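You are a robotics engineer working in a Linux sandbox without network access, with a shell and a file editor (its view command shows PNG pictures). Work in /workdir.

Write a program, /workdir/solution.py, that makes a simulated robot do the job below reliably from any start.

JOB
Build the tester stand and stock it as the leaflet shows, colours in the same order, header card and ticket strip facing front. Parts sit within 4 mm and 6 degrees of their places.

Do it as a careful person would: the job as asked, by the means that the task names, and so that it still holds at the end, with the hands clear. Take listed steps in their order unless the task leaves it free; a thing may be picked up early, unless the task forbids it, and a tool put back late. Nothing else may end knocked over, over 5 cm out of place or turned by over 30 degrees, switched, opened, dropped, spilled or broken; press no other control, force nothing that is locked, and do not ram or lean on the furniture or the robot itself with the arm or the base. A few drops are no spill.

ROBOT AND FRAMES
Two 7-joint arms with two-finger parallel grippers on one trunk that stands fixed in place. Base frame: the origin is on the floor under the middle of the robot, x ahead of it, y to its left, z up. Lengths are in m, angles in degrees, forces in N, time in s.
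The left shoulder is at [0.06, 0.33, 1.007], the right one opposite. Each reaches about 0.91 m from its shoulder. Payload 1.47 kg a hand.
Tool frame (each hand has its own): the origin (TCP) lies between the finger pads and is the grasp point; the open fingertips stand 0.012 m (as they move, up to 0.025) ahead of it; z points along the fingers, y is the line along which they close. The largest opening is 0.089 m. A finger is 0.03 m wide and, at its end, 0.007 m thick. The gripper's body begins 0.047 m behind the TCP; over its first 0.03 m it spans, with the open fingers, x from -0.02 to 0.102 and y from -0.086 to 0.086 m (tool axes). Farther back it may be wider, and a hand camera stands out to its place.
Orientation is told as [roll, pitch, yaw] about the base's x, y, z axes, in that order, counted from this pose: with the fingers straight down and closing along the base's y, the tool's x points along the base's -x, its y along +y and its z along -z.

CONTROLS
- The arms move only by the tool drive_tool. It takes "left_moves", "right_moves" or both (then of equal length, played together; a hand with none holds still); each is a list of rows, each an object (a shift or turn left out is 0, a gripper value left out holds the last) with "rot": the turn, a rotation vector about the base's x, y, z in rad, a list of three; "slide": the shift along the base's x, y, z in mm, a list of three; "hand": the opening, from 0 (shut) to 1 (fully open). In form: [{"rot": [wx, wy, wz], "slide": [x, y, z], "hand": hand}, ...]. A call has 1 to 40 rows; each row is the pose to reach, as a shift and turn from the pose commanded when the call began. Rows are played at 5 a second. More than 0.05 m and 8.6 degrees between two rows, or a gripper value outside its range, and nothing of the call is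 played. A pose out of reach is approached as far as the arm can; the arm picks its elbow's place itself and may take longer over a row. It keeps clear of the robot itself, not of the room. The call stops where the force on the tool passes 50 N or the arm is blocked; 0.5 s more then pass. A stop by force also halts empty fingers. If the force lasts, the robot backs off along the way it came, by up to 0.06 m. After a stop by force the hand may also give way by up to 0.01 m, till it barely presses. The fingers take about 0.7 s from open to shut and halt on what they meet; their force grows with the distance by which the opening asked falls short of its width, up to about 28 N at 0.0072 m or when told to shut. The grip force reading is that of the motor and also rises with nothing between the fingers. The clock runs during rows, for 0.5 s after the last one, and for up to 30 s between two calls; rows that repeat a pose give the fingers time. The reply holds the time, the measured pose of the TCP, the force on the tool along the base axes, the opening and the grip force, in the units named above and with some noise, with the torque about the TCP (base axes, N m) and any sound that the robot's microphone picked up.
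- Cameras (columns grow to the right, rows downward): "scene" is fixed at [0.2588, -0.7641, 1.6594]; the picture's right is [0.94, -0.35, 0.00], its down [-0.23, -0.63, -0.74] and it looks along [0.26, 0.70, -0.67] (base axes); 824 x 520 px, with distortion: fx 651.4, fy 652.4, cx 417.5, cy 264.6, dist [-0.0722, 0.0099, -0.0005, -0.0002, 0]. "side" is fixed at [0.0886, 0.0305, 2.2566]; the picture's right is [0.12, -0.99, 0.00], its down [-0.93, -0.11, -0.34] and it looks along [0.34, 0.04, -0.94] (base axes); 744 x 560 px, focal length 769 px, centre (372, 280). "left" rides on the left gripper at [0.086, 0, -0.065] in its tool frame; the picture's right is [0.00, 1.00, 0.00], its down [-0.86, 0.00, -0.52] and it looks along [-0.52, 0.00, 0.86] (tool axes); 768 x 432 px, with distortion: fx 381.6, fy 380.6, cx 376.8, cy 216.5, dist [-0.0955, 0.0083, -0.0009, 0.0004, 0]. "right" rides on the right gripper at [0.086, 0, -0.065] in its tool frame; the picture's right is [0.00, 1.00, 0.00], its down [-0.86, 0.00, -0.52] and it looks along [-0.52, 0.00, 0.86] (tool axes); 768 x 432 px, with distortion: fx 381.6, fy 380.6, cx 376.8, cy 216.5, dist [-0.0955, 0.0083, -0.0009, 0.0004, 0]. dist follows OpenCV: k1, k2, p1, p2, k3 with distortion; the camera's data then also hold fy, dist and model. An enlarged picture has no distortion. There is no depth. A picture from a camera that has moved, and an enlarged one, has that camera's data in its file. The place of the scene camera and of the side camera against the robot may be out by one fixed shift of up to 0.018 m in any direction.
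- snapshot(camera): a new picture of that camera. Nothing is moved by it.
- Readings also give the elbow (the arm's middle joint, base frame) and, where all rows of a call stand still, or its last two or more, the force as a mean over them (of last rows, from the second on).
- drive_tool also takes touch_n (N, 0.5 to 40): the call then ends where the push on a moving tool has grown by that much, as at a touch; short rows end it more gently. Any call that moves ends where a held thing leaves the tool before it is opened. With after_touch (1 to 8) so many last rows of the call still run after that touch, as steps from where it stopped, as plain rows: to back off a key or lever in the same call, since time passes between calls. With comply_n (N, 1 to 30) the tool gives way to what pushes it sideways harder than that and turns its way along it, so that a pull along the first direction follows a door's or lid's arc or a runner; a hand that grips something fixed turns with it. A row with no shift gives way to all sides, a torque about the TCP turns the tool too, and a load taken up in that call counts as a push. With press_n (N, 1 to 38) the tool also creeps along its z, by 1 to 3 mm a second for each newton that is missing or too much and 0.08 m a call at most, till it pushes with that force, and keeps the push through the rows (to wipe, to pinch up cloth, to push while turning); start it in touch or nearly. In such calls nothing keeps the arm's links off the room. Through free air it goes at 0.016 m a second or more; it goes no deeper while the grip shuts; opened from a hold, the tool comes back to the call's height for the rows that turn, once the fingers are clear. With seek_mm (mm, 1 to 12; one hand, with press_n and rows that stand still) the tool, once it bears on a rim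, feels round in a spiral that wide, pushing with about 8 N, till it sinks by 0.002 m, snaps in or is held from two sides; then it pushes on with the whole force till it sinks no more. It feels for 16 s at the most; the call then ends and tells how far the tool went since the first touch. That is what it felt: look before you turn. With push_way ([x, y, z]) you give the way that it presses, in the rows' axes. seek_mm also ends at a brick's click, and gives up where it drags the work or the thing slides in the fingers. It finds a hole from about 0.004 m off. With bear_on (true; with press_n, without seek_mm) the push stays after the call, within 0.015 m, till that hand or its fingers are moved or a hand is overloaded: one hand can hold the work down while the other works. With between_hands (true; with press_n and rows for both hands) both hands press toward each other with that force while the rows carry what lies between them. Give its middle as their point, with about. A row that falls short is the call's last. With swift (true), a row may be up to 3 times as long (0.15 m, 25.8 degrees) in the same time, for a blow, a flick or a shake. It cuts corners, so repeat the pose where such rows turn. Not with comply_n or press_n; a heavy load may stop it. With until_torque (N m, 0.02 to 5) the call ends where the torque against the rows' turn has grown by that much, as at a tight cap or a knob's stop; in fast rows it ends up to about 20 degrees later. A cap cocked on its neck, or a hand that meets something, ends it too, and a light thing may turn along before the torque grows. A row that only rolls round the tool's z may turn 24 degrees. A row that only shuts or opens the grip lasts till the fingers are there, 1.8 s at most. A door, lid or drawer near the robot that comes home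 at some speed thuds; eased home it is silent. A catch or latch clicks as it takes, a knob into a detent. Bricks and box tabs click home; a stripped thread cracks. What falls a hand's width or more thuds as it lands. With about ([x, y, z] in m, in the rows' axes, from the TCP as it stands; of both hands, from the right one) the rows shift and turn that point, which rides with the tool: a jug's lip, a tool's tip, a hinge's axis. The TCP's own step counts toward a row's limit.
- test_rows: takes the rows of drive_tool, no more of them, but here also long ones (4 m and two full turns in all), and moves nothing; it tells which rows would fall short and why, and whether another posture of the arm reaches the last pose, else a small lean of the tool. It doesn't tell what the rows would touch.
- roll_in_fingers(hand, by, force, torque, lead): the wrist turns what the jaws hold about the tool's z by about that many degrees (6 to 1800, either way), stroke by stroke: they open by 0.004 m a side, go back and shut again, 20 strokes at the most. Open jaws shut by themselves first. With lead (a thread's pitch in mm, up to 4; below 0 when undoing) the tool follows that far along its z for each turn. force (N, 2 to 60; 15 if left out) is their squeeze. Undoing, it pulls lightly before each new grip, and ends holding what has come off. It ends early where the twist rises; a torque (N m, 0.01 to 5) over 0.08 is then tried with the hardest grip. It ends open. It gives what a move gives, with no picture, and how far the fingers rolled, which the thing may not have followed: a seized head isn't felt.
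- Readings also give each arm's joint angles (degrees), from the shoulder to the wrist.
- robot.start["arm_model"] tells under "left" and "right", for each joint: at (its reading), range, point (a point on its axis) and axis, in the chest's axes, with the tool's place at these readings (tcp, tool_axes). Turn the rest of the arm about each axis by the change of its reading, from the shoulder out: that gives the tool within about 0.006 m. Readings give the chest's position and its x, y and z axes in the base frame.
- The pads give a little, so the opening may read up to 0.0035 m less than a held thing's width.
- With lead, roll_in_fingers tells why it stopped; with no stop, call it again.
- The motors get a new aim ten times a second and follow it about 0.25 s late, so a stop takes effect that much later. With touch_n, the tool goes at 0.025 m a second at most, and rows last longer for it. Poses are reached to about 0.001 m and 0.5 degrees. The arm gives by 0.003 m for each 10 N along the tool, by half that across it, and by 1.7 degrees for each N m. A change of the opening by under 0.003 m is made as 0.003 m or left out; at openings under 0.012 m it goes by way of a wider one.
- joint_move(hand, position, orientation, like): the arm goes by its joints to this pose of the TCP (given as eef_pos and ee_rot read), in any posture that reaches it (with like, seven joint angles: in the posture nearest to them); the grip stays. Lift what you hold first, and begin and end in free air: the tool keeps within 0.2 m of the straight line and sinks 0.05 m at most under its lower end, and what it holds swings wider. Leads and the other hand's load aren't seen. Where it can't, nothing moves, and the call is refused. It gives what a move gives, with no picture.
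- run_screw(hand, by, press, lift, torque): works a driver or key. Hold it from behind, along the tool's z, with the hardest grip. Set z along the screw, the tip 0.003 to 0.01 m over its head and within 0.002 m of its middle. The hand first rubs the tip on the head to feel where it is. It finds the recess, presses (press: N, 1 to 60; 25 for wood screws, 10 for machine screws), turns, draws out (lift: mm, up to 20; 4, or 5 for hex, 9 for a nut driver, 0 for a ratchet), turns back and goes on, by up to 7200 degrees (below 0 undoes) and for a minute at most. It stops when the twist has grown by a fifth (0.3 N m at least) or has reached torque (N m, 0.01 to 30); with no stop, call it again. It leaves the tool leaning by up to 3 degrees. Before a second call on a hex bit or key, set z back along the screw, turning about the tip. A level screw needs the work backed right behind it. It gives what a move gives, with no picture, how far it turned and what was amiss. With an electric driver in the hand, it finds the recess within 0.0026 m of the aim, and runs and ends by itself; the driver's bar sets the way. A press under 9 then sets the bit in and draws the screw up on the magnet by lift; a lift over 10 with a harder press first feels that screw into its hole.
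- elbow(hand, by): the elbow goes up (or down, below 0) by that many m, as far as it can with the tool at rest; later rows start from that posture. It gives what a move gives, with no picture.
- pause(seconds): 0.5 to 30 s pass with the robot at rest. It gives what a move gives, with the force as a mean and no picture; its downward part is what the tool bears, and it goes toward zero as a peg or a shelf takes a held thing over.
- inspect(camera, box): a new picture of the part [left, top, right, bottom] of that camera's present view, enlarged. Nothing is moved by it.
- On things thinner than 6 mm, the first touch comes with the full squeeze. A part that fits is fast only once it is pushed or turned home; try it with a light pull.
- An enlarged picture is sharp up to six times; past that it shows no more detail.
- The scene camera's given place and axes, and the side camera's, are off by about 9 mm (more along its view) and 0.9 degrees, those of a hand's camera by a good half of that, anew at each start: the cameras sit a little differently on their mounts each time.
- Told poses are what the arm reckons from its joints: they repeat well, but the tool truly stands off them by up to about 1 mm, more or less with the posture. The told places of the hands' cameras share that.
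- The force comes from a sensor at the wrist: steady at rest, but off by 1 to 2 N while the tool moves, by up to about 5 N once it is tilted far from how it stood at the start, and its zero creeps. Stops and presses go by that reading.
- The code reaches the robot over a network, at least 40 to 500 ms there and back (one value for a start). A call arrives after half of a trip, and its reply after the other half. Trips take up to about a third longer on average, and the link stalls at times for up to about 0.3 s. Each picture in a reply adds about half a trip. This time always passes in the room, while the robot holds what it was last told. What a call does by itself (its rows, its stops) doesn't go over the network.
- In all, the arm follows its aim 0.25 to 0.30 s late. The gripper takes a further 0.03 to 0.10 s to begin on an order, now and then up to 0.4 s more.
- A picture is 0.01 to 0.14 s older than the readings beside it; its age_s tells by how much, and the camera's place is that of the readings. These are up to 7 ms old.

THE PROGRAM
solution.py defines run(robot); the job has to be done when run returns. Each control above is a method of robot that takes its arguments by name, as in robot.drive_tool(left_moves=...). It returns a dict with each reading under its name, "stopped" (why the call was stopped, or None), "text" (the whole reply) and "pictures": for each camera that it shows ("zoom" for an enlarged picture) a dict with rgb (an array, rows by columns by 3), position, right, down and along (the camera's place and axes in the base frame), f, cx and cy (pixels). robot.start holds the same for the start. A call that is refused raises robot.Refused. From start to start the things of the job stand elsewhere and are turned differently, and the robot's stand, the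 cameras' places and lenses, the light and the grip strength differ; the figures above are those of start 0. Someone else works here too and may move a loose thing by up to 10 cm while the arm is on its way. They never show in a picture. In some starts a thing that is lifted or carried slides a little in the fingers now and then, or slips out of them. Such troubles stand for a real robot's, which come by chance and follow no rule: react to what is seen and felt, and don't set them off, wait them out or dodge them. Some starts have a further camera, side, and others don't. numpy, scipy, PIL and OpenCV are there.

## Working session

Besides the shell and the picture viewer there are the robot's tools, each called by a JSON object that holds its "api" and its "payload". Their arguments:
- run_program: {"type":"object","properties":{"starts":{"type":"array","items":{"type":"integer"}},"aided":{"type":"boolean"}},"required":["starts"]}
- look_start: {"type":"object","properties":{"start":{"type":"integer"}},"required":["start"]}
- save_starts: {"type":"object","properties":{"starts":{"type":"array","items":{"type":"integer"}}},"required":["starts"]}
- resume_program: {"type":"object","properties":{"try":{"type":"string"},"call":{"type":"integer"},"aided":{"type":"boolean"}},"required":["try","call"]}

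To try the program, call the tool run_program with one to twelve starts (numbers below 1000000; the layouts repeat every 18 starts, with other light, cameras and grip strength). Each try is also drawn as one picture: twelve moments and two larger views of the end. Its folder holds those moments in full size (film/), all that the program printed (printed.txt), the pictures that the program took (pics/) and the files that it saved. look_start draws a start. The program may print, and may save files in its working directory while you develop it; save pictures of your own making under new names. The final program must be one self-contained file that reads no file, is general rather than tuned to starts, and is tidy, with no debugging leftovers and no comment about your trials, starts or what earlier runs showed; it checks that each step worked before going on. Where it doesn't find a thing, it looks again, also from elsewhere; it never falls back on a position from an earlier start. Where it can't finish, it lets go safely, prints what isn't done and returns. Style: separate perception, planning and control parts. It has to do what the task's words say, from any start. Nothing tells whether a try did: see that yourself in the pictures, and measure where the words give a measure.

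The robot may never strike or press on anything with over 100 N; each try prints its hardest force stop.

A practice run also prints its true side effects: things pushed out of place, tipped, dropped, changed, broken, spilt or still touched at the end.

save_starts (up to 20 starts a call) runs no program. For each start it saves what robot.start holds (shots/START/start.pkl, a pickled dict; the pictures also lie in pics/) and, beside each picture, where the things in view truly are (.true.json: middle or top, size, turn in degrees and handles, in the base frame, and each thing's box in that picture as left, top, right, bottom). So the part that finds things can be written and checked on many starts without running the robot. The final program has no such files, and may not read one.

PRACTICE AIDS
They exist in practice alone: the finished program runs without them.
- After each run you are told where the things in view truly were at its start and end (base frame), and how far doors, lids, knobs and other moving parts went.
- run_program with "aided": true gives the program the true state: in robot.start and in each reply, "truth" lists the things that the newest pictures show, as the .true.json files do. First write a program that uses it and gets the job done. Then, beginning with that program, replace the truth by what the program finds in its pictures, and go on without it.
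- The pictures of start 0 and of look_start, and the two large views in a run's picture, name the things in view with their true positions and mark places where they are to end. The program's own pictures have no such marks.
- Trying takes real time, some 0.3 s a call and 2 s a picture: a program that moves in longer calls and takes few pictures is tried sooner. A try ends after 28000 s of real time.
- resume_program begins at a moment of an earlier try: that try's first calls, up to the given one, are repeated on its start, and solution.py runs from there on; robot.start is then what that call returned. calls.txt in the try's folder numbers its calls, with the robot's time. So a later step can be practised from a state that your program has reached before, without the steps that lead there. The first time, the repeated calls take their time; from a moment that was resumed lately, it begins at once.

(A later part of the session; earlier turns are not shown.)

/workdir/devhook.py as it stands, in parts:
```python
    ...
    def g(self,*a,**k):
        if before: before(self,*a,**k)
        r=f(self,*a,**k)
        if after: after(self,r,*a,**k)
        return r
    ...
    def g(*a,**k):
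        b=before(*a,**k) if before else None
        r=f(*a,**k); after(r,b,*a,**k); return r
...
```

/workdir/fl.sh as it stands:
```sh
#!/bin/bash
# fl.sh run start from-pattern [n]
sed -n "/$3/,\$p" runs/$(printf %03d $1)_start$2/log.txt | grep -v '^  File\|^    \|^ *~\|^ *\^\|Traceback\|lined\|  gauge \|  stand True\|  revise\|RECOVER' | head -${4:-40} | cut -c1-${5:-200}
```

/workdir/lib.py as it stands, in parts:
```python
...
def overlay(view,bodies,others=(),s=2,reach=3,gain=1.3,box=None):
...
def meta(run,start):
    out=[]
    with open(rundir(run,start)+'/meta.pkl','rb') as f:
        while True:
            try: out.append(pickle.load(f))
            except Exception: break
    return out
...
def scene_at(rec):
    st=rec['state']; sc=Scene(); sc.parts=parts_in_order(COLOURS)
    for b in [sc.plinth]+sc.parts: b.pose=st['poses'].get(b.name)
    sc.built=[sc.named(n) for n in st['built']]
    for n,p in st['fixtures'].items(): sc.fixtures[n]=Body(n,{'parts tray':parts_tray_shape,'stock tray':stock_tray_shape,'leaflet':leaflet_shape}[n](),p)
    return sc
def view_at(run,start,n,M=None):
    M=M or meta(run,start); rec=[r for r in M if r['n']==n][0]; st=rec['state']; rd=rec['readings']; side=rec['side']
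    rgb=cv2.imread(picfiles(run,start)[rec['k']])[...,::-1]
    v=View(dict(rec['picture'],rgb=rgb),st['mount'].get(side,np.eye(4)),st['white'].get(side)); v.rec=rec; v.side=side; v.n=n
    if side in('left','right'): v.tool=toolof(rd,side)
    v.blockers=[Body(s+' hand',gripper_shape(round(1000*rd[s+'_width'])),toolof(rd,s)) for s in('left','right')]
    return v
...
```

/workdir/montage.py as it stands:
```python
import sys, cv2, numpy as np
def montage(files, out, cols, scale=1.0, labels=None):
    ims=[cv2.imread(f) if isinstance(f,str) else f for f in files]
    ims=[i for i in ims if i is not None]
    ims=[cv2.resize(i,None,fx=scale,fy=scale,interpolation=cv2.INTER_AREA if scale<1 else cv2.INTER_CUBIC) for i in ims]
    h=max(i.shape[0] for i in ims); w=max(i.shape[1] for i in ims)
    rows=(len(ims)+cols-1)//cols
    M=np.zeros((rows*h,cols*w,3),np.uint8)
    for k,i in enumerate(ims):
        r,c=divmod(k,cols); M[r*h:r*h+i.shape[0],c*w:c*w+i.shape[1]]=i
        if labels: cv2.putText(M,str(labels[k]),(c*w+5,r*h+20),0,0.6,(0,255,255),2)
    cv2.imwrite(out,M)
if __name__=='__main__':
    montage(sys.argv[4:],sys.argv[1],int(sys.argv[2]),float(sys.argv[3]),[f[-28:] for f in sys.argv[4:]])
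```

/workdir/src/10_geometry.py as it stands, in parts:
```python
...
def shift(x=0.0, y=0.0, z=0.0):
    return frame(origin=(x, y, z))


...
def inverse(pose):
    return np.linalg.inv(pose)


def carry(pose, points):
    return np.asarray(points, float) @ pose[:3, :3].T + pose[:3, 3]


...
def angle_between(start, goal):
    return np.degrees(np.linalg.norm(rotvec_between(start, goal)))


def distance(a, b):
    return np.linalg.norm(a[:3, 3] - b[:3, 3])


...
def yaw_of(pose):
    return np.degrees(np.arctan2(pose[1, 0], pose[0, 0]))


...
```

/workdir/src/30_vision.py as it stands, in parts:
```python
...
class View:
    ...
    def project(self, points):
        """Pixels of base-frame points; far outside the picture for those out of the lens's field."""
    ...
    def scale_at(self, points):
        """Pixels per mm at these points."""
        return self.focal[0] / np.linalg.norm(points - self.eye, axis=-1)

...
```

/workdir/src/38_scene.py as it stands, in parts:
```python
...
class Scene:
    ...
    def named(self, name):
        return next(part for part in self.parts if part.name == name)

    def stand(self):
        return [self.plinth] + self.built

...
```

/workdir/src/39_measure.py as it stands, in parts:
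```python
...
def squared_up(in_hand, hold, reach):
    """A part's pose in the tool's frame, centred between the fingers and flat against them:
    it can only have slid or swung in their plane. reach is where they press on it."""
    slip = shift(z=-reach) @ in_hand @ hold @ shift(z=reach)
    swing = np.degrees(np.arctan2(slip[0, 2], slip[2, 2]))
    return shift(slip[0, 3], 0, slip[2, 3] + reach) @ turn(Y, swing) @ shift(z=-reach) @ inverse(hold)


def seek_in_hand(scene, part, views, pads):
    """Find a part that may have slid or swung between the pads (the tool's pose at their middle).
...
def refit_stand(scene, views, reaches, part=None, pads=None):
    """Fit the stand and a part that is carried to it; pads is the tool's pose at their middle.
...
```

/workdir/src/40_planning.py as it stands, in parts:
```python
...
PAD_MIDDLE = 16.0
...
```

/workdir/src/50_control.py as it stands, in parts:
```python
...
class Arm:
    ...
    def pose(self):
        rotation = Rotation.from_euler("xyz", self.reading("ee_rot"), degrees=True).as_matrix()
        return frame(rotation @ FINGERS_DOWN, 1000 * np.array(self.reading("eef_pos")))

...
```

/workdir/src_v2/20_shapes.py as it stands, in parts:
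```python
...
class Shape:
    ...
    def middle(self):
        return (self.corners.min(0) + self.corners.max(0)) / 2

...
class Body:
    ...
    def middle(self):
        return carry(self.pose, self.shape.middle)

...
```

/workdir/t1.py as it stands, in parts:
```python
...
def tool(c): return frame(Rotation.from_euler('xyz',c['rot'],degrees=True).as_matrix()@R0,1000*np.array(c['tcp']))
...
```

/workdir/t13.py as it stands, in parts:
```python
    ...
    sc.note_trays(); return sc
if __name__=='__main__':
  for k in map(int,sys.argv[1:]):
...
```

View /workdir/view/a.png

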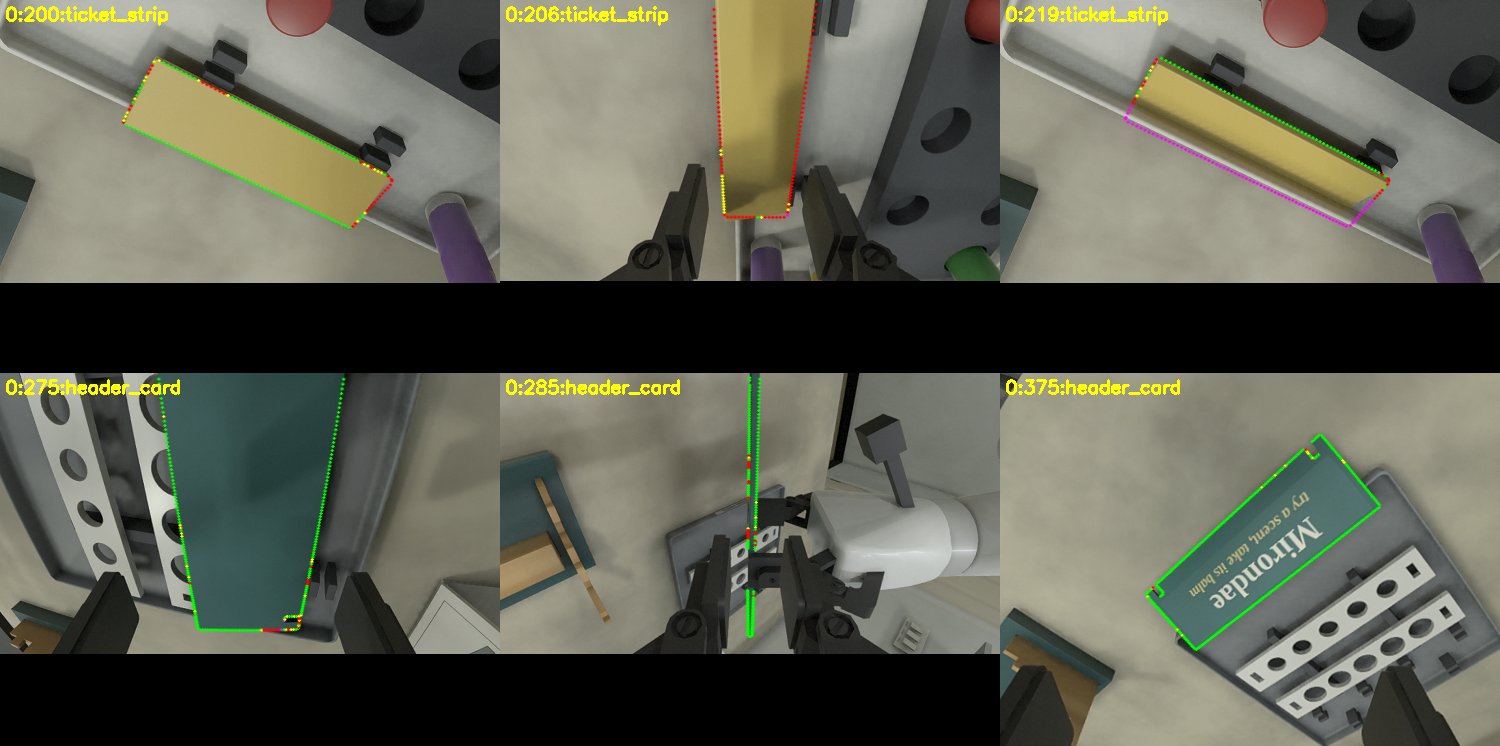

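```bash
cd /workdir && cat > t26.py <<'E'
from lib import *
import sys
ims=[];lab=[]
for a in sys.argv[2:]:
    st,n,name=a.split(':'); st=int(st); n=int(n); run=int(sys.argv[1]); M=meta(run,st); name=name.replace('_',' ')
    n=max(r['n'] for r in M if 'k' in r and r['n']<=n)
    v=view_at(run,st,n,M)
    sc=scene_at(next(r for r in M if r['n']>n and r['state']['poses'].get(name) is not None)); p=sc.named(name)
    c=v.project(p.middle()[None])[0]; r=max(60,1.5*p.shape.radius*v.scale_at(p.middle()))
    c=np.clip(c,20,v.size-20); lo=np.clip(c-r*np.array([1.3,1]),0,v.size); hi=np.clip(c+r*np.array([1.3,1]),0,v.size); s=min(500/(hi[0]-lo[0]),370/(hi[1]-lo[1]))
    ims.append(overlay(v,[p],s=s,box=(*lo,*hi),gain=1.4)); lab.append(a)
montage(ims,'view/a.png',3,1.0,lab)
E
python3 t26.py 24 1:110:right_side 1:108:right_side 4:91:right_side 4:96:right_side 4:93:right_side 13:153:left_side
```

```text
(no output)
```

View /workdir/view/a.png

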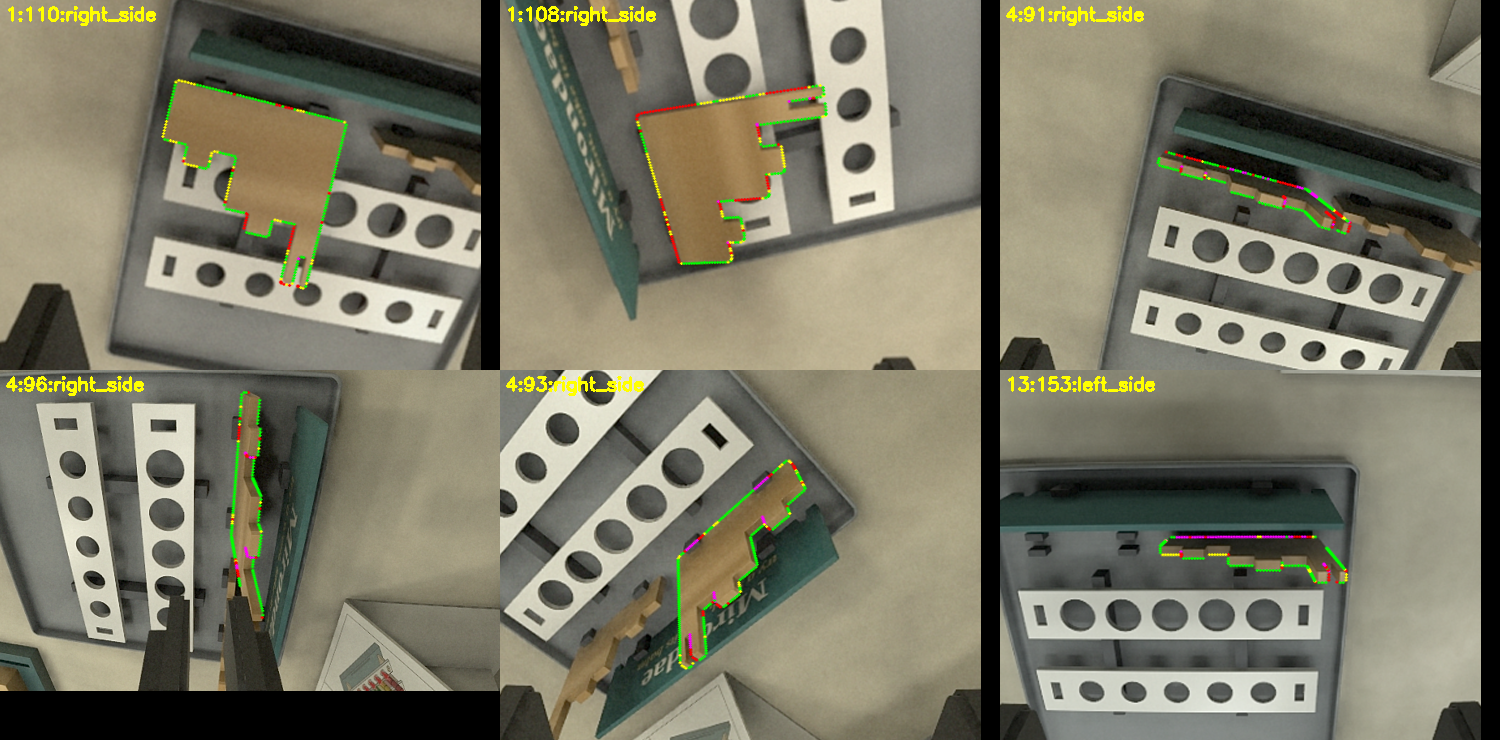

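```bash
cd /workdir && ./fl.sh 24 1 'DROPPED ticket' 46 150 | grep -v "ink\|confirm .* True"; echo; ./fl.sh 24 10 'DROPPED ticket' 50 150| grep -v "ink\|confirm .* True"; echo; ./fl.sh 24 13 'DROPPED ticket' 26 150 | grep -v "ink\|confirm .* True"
```

```text
[197] DROPPED ticket strip row 1
[197] !! TROUBLE dropped on purpose
[205]   seek ticket strip ['0.82', '1.17'] [ 555. -220.  757.] tilt 97 yaw 91 T[-1.0 -0.5 3.9] t116
[205] PICK ticket strip [ 570.9 -219.3  758.9] t 429.4
[214]   clasp w32.5 [0.0, -0.3, 0.8] T[-0.3 3.1 4.0] t116
[215] !! TROUBLE the ticket strip slipped out of the fingers
[224]   seek ticket strip ['0.89', '1.18'] [ 556. -220.  757.] tilt 86 yaw -88 T[-0.1 0.0 4.3] t116
[224] PICK ticket strip [ 540.  -220.4  756.2] t 471.0
[233]   clasp w32.0 [-1.3, -0.6, 0.8] T[-0.1 2.9 4.3] t116
[234] !! TROUBLE the ticket strip slipped out of the fingers
[243]   seek ticket strip ['0.89', '1.13', '1.29'] [ 558. -220.  752.] tilt 61 yaw -88 T[1.0 -0.0 -0.8] t116
[243] PICK ticket strip [ 544.  -220.4  744.5] t 512.6
[252]   touch right short by [-2.33  0.43  4.04] [0.1, 0.2, 0.3]
[252] !! TROUBLE the hand met something at the ticket strip
[263]   seek ticket strip ['0.91', '1.12', '1.31'] [ 558. -220.  752.] tilt 117 yaw -88 T[0.9 -0.1 -0.9] t116
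[263] PICK ticket strip [ 572.1 -219.7  759.4] t 561.5
[272]   touch right short by [-1.39  0.2   3.23] [-0.5, 0.2, 0.8]
[274]   clasp w34.0 [-0.7, -0.1, -1.7] T[2.1 -0.8 -1.0] t116
[275] !! TROUBLE the ticket strip slipped out of the fingers
[285]   confirm red bottle False m0.69 [-0.0 0.0 -0.0|-0.0 -0.0 0.0] T[8.8 -1.2 -0.4] t0
[285]   confirm blue balm False m0.74 [-0.0 0.0 0.0|0.0 -0.0 -0.0] T[8.4 -0.6 -0.7] t0
[285]   seek ticket strip ['0.95', '1.08', '1.32'] [ 552. -220.  752.] tilt 119 yaw -88 T[0.5 -0.8 -0.8] t116
[285]   seek red bottle ['1.13', '1.11'] [ 571. -306.  787.] tilt 0 yaw -3 T[0.9 -0.5 -0.1] t0
[285]   seek blue balm ['1.01', '0.99', '1.02'] [ 572. -114.  778.] tilt 0 yaw -59 T[0.8 -0.4 -0.2] t0
[285] PICK ticket strip [ 566.5 -219.5  760. ] t 615.9
[294]   touch right short by [-1.91  0.17  3.57] [-0.4, 0.3, 0.7]
[294] !! TROUBLE the hand met something at the ticket strip
[294] !! TROUBLE 6 attempts in a row have failed

[619] DROPPED ticket strip row 1
[619] !! TROUBLE dropped on purpose
[627]   seek ticket strip ['0.86', '1.09', '1.24'] [ 611. -326.  753.] tilt 62 yaw -90 T[-1.5 -0.2 0.2] t116
[627] PICK ticket strip [ 597.3 -326.2  745.7] t 1267.2
[634]   touch right short by [-1.32 -0.49  2.62] [0.0, 0.9, 0.1]
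[636] !! TROUBLE the ticket strip was missed
[647]   seek ticket strip ['0.85', '1.02', '1.11'] [ 626. -326.  757.] tilt 106 yaw -90 T[-2.5 -0.1 3.7] t116
[647] PICK ticket strip [ 640.9 -326.   761. ] t 1308.2
[650] !! TROUBLE no hand can get at the ticket strip
[657]   seek ticket strip ['0.87', '1.04', '1.14'] [ 626. -326.  756.] tilt 104 yaw 90 T[-2.5 0.3 3.0] t116
[657] PICK ticket strip [ 641.  -325.6  759.9] t 1338.5
[668]   clasp w33.2 [0.2, 2.2, 2.4] T[-0.9 2.3 2.7] t116
[669] !! TROUBLE the ticket strip slipped out of the fingers
[678]   seek ticket strip ['0.83', '1.02', '1.11'] [ 628. -326.  755.] tilt 74 yaw -91 T[-0.4 -0.3 1.8] t116
[678] PICK ticket strip [ 642.9 -326.6  750.4] t 1393.7
[684] !! TROUBLE the print on the ticket strip could not be made out
[691]   seek ticket strip ['0.82', '1.05', '1.13'] [ 626. -326.  756.] tilt 104 yaw 89 T[-2.4 -0.2 3.0] t116
[691] PICK ticket strip [ 641.1 -326.5  760. ] t 1422.0
[700]   clasp w33.6 [-0.5, 0.9, 0.5] T[-2.1 1.1 2.3] t116
[701] !! TROUBLE the ticket strip slipped out of the fingers
[701] !! TROUBLE 6 attempts in a row have failed
[701] GAVE UP ticket strip
[701] PICK header card [746.8 241.7 743.1] t 1443.0
[714] SEAT header card left w4.0 hand [-0.0 -0.0 82.7|-0.0 179.8 0.0]
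[717]   gauge* header card off [-1.1 -0.2 71.4|0.1 -0.3 0.1] share 0.74/0.90 dh [-1.3 0.3 1.0|0.2 -0.1 -0.1] ds 0.4 T[-0.1 -0.3 1.3] t0 w4.0
[729]   settled header card True m1.10 off [0.4 0.3 0.0|-0.2 -0.3 0.1] home True T[-0.3 0.2 0.9] t0

[196] DROPPED ticket strip row 2
[196] !! TROUBLE dropped on purpose
[204]   seek ticket strip ['0.77', '0.75', '0.76'] [ 579. -128.  758.] tilt 0 yaw 90 T[1.7 -1.5 -1.7] t0
[204] PICK ticket strip [ 578.7 -128.5  742.3] t 485.5
[215] SEAT ticket strip right w4.1 hand [0.8 -0.0 42.5|-0.0 179.7 0.0]
[218]   gauge* ticket strip off [1.1 0.0 139.7|9.3 0.4 -0.1] share 0.88/0.96 dh [1.7 1.3 2.0|0.2 0.3 -0.2] ds 1.5 T[1.1 0.5 0.8] t9 w4.1
[225]   touch right short by [0.14 0.46 5.84] [0.0, 0.0, 0.2]
[231]   touch right short by [-0.05  0.16  6.42] [-0.2, -0.1, 0.3]
[234]   gauge* ticket strip off [-1.0 0.5 14.7|8.9 -0.0 -0.3] share 0.75/0.91 dh [-0.4 0.8 -0.4|0.1 0.1 -0.4] ds 1.1 T[1.6 0.1 -0.2] t9 w4.1
[238]   touch right short by [-0.49  0.23  5.76] [0.2, 0.1, 0.0]
[244]   touch right short by [-0.01  0.79  5.72] [0.0, -0.3, 0.5]
[247]   gauge* ticket strip off [-0.3 1.2 15.4|8.9 0.3 -0.4] share 0.81/0.88 dh [-0.0 0.7 -0.4|0.0 0.1 -0.3] ds 0.7 T[1.1 0.3 -0.4] t9 w4.1
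[250]   touch right short by [-0.2   0.18  5.27] [0.1, -0.1, 0.2]
[256]   touch right short by [0.34 0.31 6.18] [0.0, -0.1, 0.2]
[256] !! TROUBLE the ticket strip did not go in
[266] SEAT ticket strip right w4.1 hand [-0.7 0.3 40.9|-0.0 -179.9 -0.1]
[271]   gauge* ticket strip off [-0.4 0.3 138.1|9.2 0.3 -0.6] share 0.90/0.97 dh [-0.2 1.0 0.7|0.2 0.0 -0.3] ds 1.5 T[1.6 0.2 0.2] t9 w4.1
[277]   touch right short by [-0.16  0.15  5.81] [0.1, -0.1, 0.4]
[284]   touch right short by [-0.63  0.07  5.49] [0.2, 0.2, -0.2]
[287]   gauge* ticket strip off [-0.8 0.6 15.0|9.2 0.7 -0.3] share 0.77/0.84 dh [-0.4 1.0 -0.7|0.1 0.8 -0.4] ds 0.9 T[1.7 0.8 -0.8] t9 w4.1
[291]   touch right short by [-0.66  0.02  4.37] [0.0, 0.0, 0.2]
[297]   touch right short by [0.04 0.38 5.46] [0.0, 0.2, 0.3]
```

```bash
cd /workdir && cat > t29.py <<'E'
from lib import *
run,st,name,n0,n1=int(sys.argv[1]),int(sys.argv[2]),sys.argv[3],int(sys.argv[4]),int(sys.argv[5])
M=meta(run,st); TN={'ticket strip':'strip','riser':'riser','header card':'header'}
for i,r in enumerate(M):
    if n0<=r['n']<=n1 and r['control']=='inspect' and r['truth']:
        sc=scene_at(M[i+1]); p=sc.named(name); T={t['name']:t for t in r['truth']+M[i-1]['truth']}
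        tp=[t for n,t in T.items() if 'plinth' in n]; ts=[t for n,t in T.items() if TN[name] in n]
        if tp and ts:
            ep=sc.plinth.middle()-1000*np.array(tp[0]['centre']); es=p.middle()-1000*np.array(ts[0]['centre'])
            R=sc.plinth.pose[:3,:3]
            print(r['n'],'plinth err',ep@R,'part err',es@R,'rel',(es-ep)@R,'yaw',round(yaw_of(sc.plinth.pose),2),tp[0]['yaw'],round(yaw_of(p.pose),2),ts[0]['yaw'])
E
python3 t29.py 24 13 'ticket strip' 215 300; grep calibrated runs/024_start13/log.txt; echo; python3 t29.py 23 49 'ticket strip' 480 530;grep -n "SEAT ticket" -A12 runs/023_start49/log.txt | cut -c1-150
```

```text
218 plinth err [-0.63  1.68  0.37] part err [-0.47  1.13  0.83] rel [ 0.16 -0.55  0.45] yaw -90.05 -90.0 -90.14 -90.0
222 plinth err [-1.3   1.64  0.37] part err [-0.16  0.7  -0.42] rel [ 1.14 -0.94 -0.79] yaw -89.94 -90.0 -89.91 -90.0
228 plinth err [-0.96  1.6   0.37] part err [-0.37  0.87  0.32] rel [ 0.59 -0.72 -0.06] yaw -89.94 -90.0 -89.89 -90.0
234 plinth err [-1.21  2.63  0.37] part err [-0.1   1.6  -0.17] rel [ 1.1  -1.03 -0.54] yaw -89.91 -90.0 -90.24 -90.0
241 plinth err [-1.21  1.69  0.37] part err [-0.65  0.74 -0.74] rel [ 0.56 -0.95 -1.11] yaw -89.94 -90.0 -89.53 -90.0
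247 plinth err [-1.19  2.44  0.37] part err [-0.31  1.11 -0.44] rel [ 0.88 -1.33 -0.81] yaw -89.92 -90.0 -90.33 -90.0
253 plinth err [-1.28  1.64  0.37] part err [ 0.17  0.14 -0.13] rel [ 1.45 -1.5  -0.5 ] yaw -89.96 -90.0 -89.57 -90.0
271 plinth err [-0.84  1.8   0.37] part err [-0.24  1.57  0.24] rel [ 0.6  -0.23 -0.14] yaw -90.08 -90.0 -90.63 -90.0
275 plinth err [-1.33  1.55  0.37] part err [-0.65  0.23 -0.41] rel [ 0.68 -1.32 -0.78] yaw -89.96 -90.0 -89.89 -90.0
280 plinth err [-1.21  1.84  0.37] part err [-0.51  0.56  0.15] rel [ 0.7  -1.28 -0.22] yaw -89.93 -90.0 -89.89 -90.0
287 plinth err [-1.22  2.69  0.37] part err [-0.75  1.71 -0.85] rel [ 0.47 -0.98 -1.22] yaw -89.92 -90.0 -90.13 -90.0
294 plinth err [-1.21  1.79  0.37] part err [-0.38  0.9   0.12] rel [ 0.84 -0.89 -0.25] yaw -89.94 -90.0 -89.6 -90.0
300 plinth err [-1.29  2.41  0.37] part err [-0.81  1.21 -0.28] rel [ 0.48 -1.2  -0.65] yaw -89.92 -90.0 -90.31 -90.0
[26] calibrated ['[2.9 -1.1 3.3|-0.1 -0.1 0.3]', '[-2.8 -8.0 -4.7|-1.1 -0.3 0.2]'] table 740.73
[35] calibrated ['[2.1 -3.7 4.0|-0.5 0.0 0.4]', '[-2.0 -6.0 -3.9|-0.7 -0.4 0.1]'] table 740.37

483 plinth err [-0.23 -0.69  0.06] part err [-0.86 -0.99  0.85] rel [-0.63 -0.29  0.79] yaw -90.3 -90.0 89.84 -90.0
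486 plinth err [-0.23 -0.69  0.06] part err [ 0.2  -0.94  0.25] rel [ 0.43 -0.25  0.19] yaw -90.3 -90.0 -89.63 -90.0
498 plinth err [ 0.25 -1.16  0.06] part err [ 0.53 -0.93  0.29] rel [0.29 0.23 0.23] yaw -90.3 -90.0 -90.06 -90.0
502 plinth err [ 0.27 -0.26  0.06] part err [-0.15 -0.8   0.67] rel [-0.42 -0.55  0.61] yaw -90.28 -90.0 -90.23 -90.0
504 plinth err [ 0.33 -0.58  0.06] part err [-0.01 -1.09  0.68] rel [-0.34 -0.52  0.62] yaw -90.3 -90.0 -90.23 -90.0
512 plinth err [ 0.61 -0.45  0.06] part err [-0.39 -1.02 -1.96] rel [-1.   -0.57 -2.03] yaw -90.98 -90.0 -90.58 -90.0
519 plinth err [ 0.56 -0.67  0.06] part err [ 0.47  0.06 -1.96] rel [-0.09  0.73 -2.03] yaw -90.97 -90.0 -89.36 -90.0
521 plinth err [ 0.56 -0.67  0.06] part err [ 0.47  0.06 -1.96] rel [-0.09  0.73 -2.03] yaw -90.97 -90.0 -89.36 -90.0
162:[495] SEAT ticket strip right w4.1 hand [-0.1 0.0 42.7|0.0 -179.9 -0.0]
163-[498]   gauge* ticket strip off [-0.5 0.7 150.4|8.9 0.4 0.2] share 0.86/0.72 dh [0.3 -0.6 -0.1|-0.1 0.3 0.1] ds 0.7 T[-0.9 -0.5 0.3] t9 w4.1
164-[504]   gauge* ticket strip off [-1.0 -0.1 15.8|8.9 -0.2 0.1] share 0.86/0.23 dh [0.2 -0.3 0.1|-0.1 -0.1 0.0] ds 0.3 T[-1.1 0.0 0.7] t9 w4.1
165-[504]   gauge ticket strip off [-1.0 -0.1 15.8|8.9 -0.2 0.1] share 0.86/0.23 dh [0.2 -0.3 0.1|-0.1 -0.1 0.0] ds 0.3 T[-1.1 0.0 0.7] t9 w4.1
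166-[507]   lined [-0.5 0.4 13.7|9.0 0.2 0.2]
167-[512]   settled ticket strip True m1.18 off [0.0 -1.1 0.0|5.1 0.1 0.4] home False T[-1.0 0.4 -2.0] t8
168-[512] RIGHT_UP
169-[515]   touch right short by [-0.91  0.19  5.77] [-0.4, 0.1, 0.2]
170-[519]   settled ticket strip True m1.15 off [0.3 1.3 -0.0|1.9 2.1 1.6] home True T[0.0 -0.5 -2.0] t0
171-[519] PICK header card [740.6 451.6 743. ] t 949.5
172-[521]   confirm header card True m1.12 [-0.0 -0.2 0.2|-0.0 -0.0 -0.0] T[-0.5 -0.4 -0.8] t0
173-[521]   ink header card (np.True_, np.float64(0.2209923251540374), np.float64(0.5765206172960282))
174-[525]   confirm header card True m1.16 [0.2 -1.3 0.0|-0.9 -0.0 -0.0] T[-1.1 -0.6 -0.8] t0
```

```bash
cd /workdir && cat > t30.py <<'E'
from lib import *
run,st=int(sys.argv[1]),int(sys.argv[2]); M=meta(run,st); ims=[]
for a in sys.argv[4:]:
    n=int(a); v=view_at(run,st,n,M); nxt=next(r for r in M if r['n']>n and 'k' not in r); sc=scene_at(nxt); p=sc.named(sys.argv[3].replace('_',' '))
    c=v.project(p.middle()[None])[0]; r=max(60,1.25*p.shape.radius*v.scale_at(p.middle()))
    c=np.clip(c,20,v.size-20); lo=np.clip(c-r*np.array([1.3,1]),0,v.size); hi=np.clip(c+r*np.array([1.3,1]),0,v.size); s=min(760/(hi[0]-lo[0]),600/(hi[1]-lo[1]))
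    ims.append(overlay(v,sc.stand()+[p],s=s,box=(*lo,*hi),gain=1.4))
montage(ims,'view/a.png',2,1.0,sys.argv[4:])
E
python3 t30.py 24 13 ticket_strip 233 234
```

```text
(no output)
```

View /workdir/view/a.png

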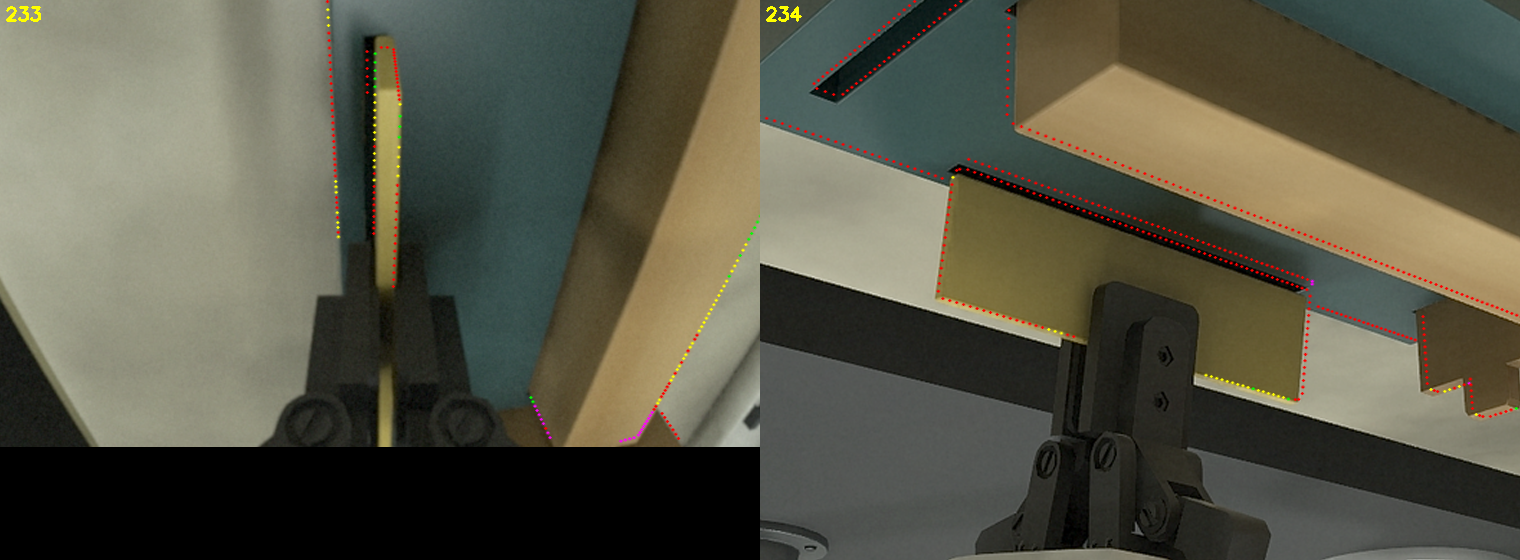

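```bash
cd /workdir && cat > t31.py <<'E'
from lib import *
def replay(run,st,n,name,M=None,thorough=False):
    M=M or meta(run,st); v0,v1=view_at(run,st,n-1,M),view_at(run,st,n,M); sc=scene_at(v1.rec); p=sc.named(name)
    order=[k.split()[0] for k in v1.rec['state']['poses'] if 'bottle' in k][::-1]
    side=v0.side; ih=v1.rec['state']['in_hand'][side]; pads=v0.tool@shift(z=PAD_MIDDLE)
    hold=min((g.hold for g in p.grips),key=lambda h:angle_between(inverse(h),ih)+distance(inverse(h),ih))
    p.pose=v0.tool@squared_up(ih,hold,PAD_MIDDLE); before=[v0.pose,v1.pose]; p0=p.pose
    if thorough: seek_in_hand(sc,p,[v0,v1],pads)
    sh=refit_stand(sc,[v0,v1],(8,5,3,1.5,1) if thorough else (3,1.5,1),p,pads)
    return sc,p,v0,v1,before,p0,sh
six=lambda p:np.r_[p[:3,3],np.degrees(Rotation.from_matrix(p[:3,:3]).as_rotvec())]
if __name__=='__main__':
    run,st,n=map(int,sys.argv[1:4]); sc,p,v0,v1,before,p0,sh=replay(run,st,n,sys.argv[4])
    print(sh,six(inverse(before[0])@v0.pose),six(inverse(before[1])@v1.pose),six(inverse(p0)@p.pose))
    ims=[]
    for v in (v0,v1):
        c=v.project(carry(p.pose,(0,0,8))[None])[0]; r=1.1*p.shape.radius*v.scale_at(p.middle())
        lo=np.clip(c-r*np.array([1.1,1]),0,v.size); hi=np.clip(c+r*np.array([1.1,1]),0,v.size); s=min(900/(hi[0]-lo[0]),800/(hi[1]-lo[1]))
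        ims.append(overlay(v,sc.stand()+[p],s=s,box=(*lo,*hi),gain=1.4))
    montage(ims,'view/a.png',2,1.0)
E
python3 t31.py 24 13 241 'ticket strip'
```

```text
{'plinth': np.float64(0.9483282674772037), 'riser': np.float64(0.6124031007751938), 'right side': np.float64(0.7456140350877193), 'ticket strip': np.float64(0.8215962441314554)} [-0.92  0.36 -0.23  0.06 -0.08  0.07] [-0.11  0.91 -2.83  0.23  0.11 -0.02] [-0.3   0.24 -0.24 -0.09  0.27  0.01]
```

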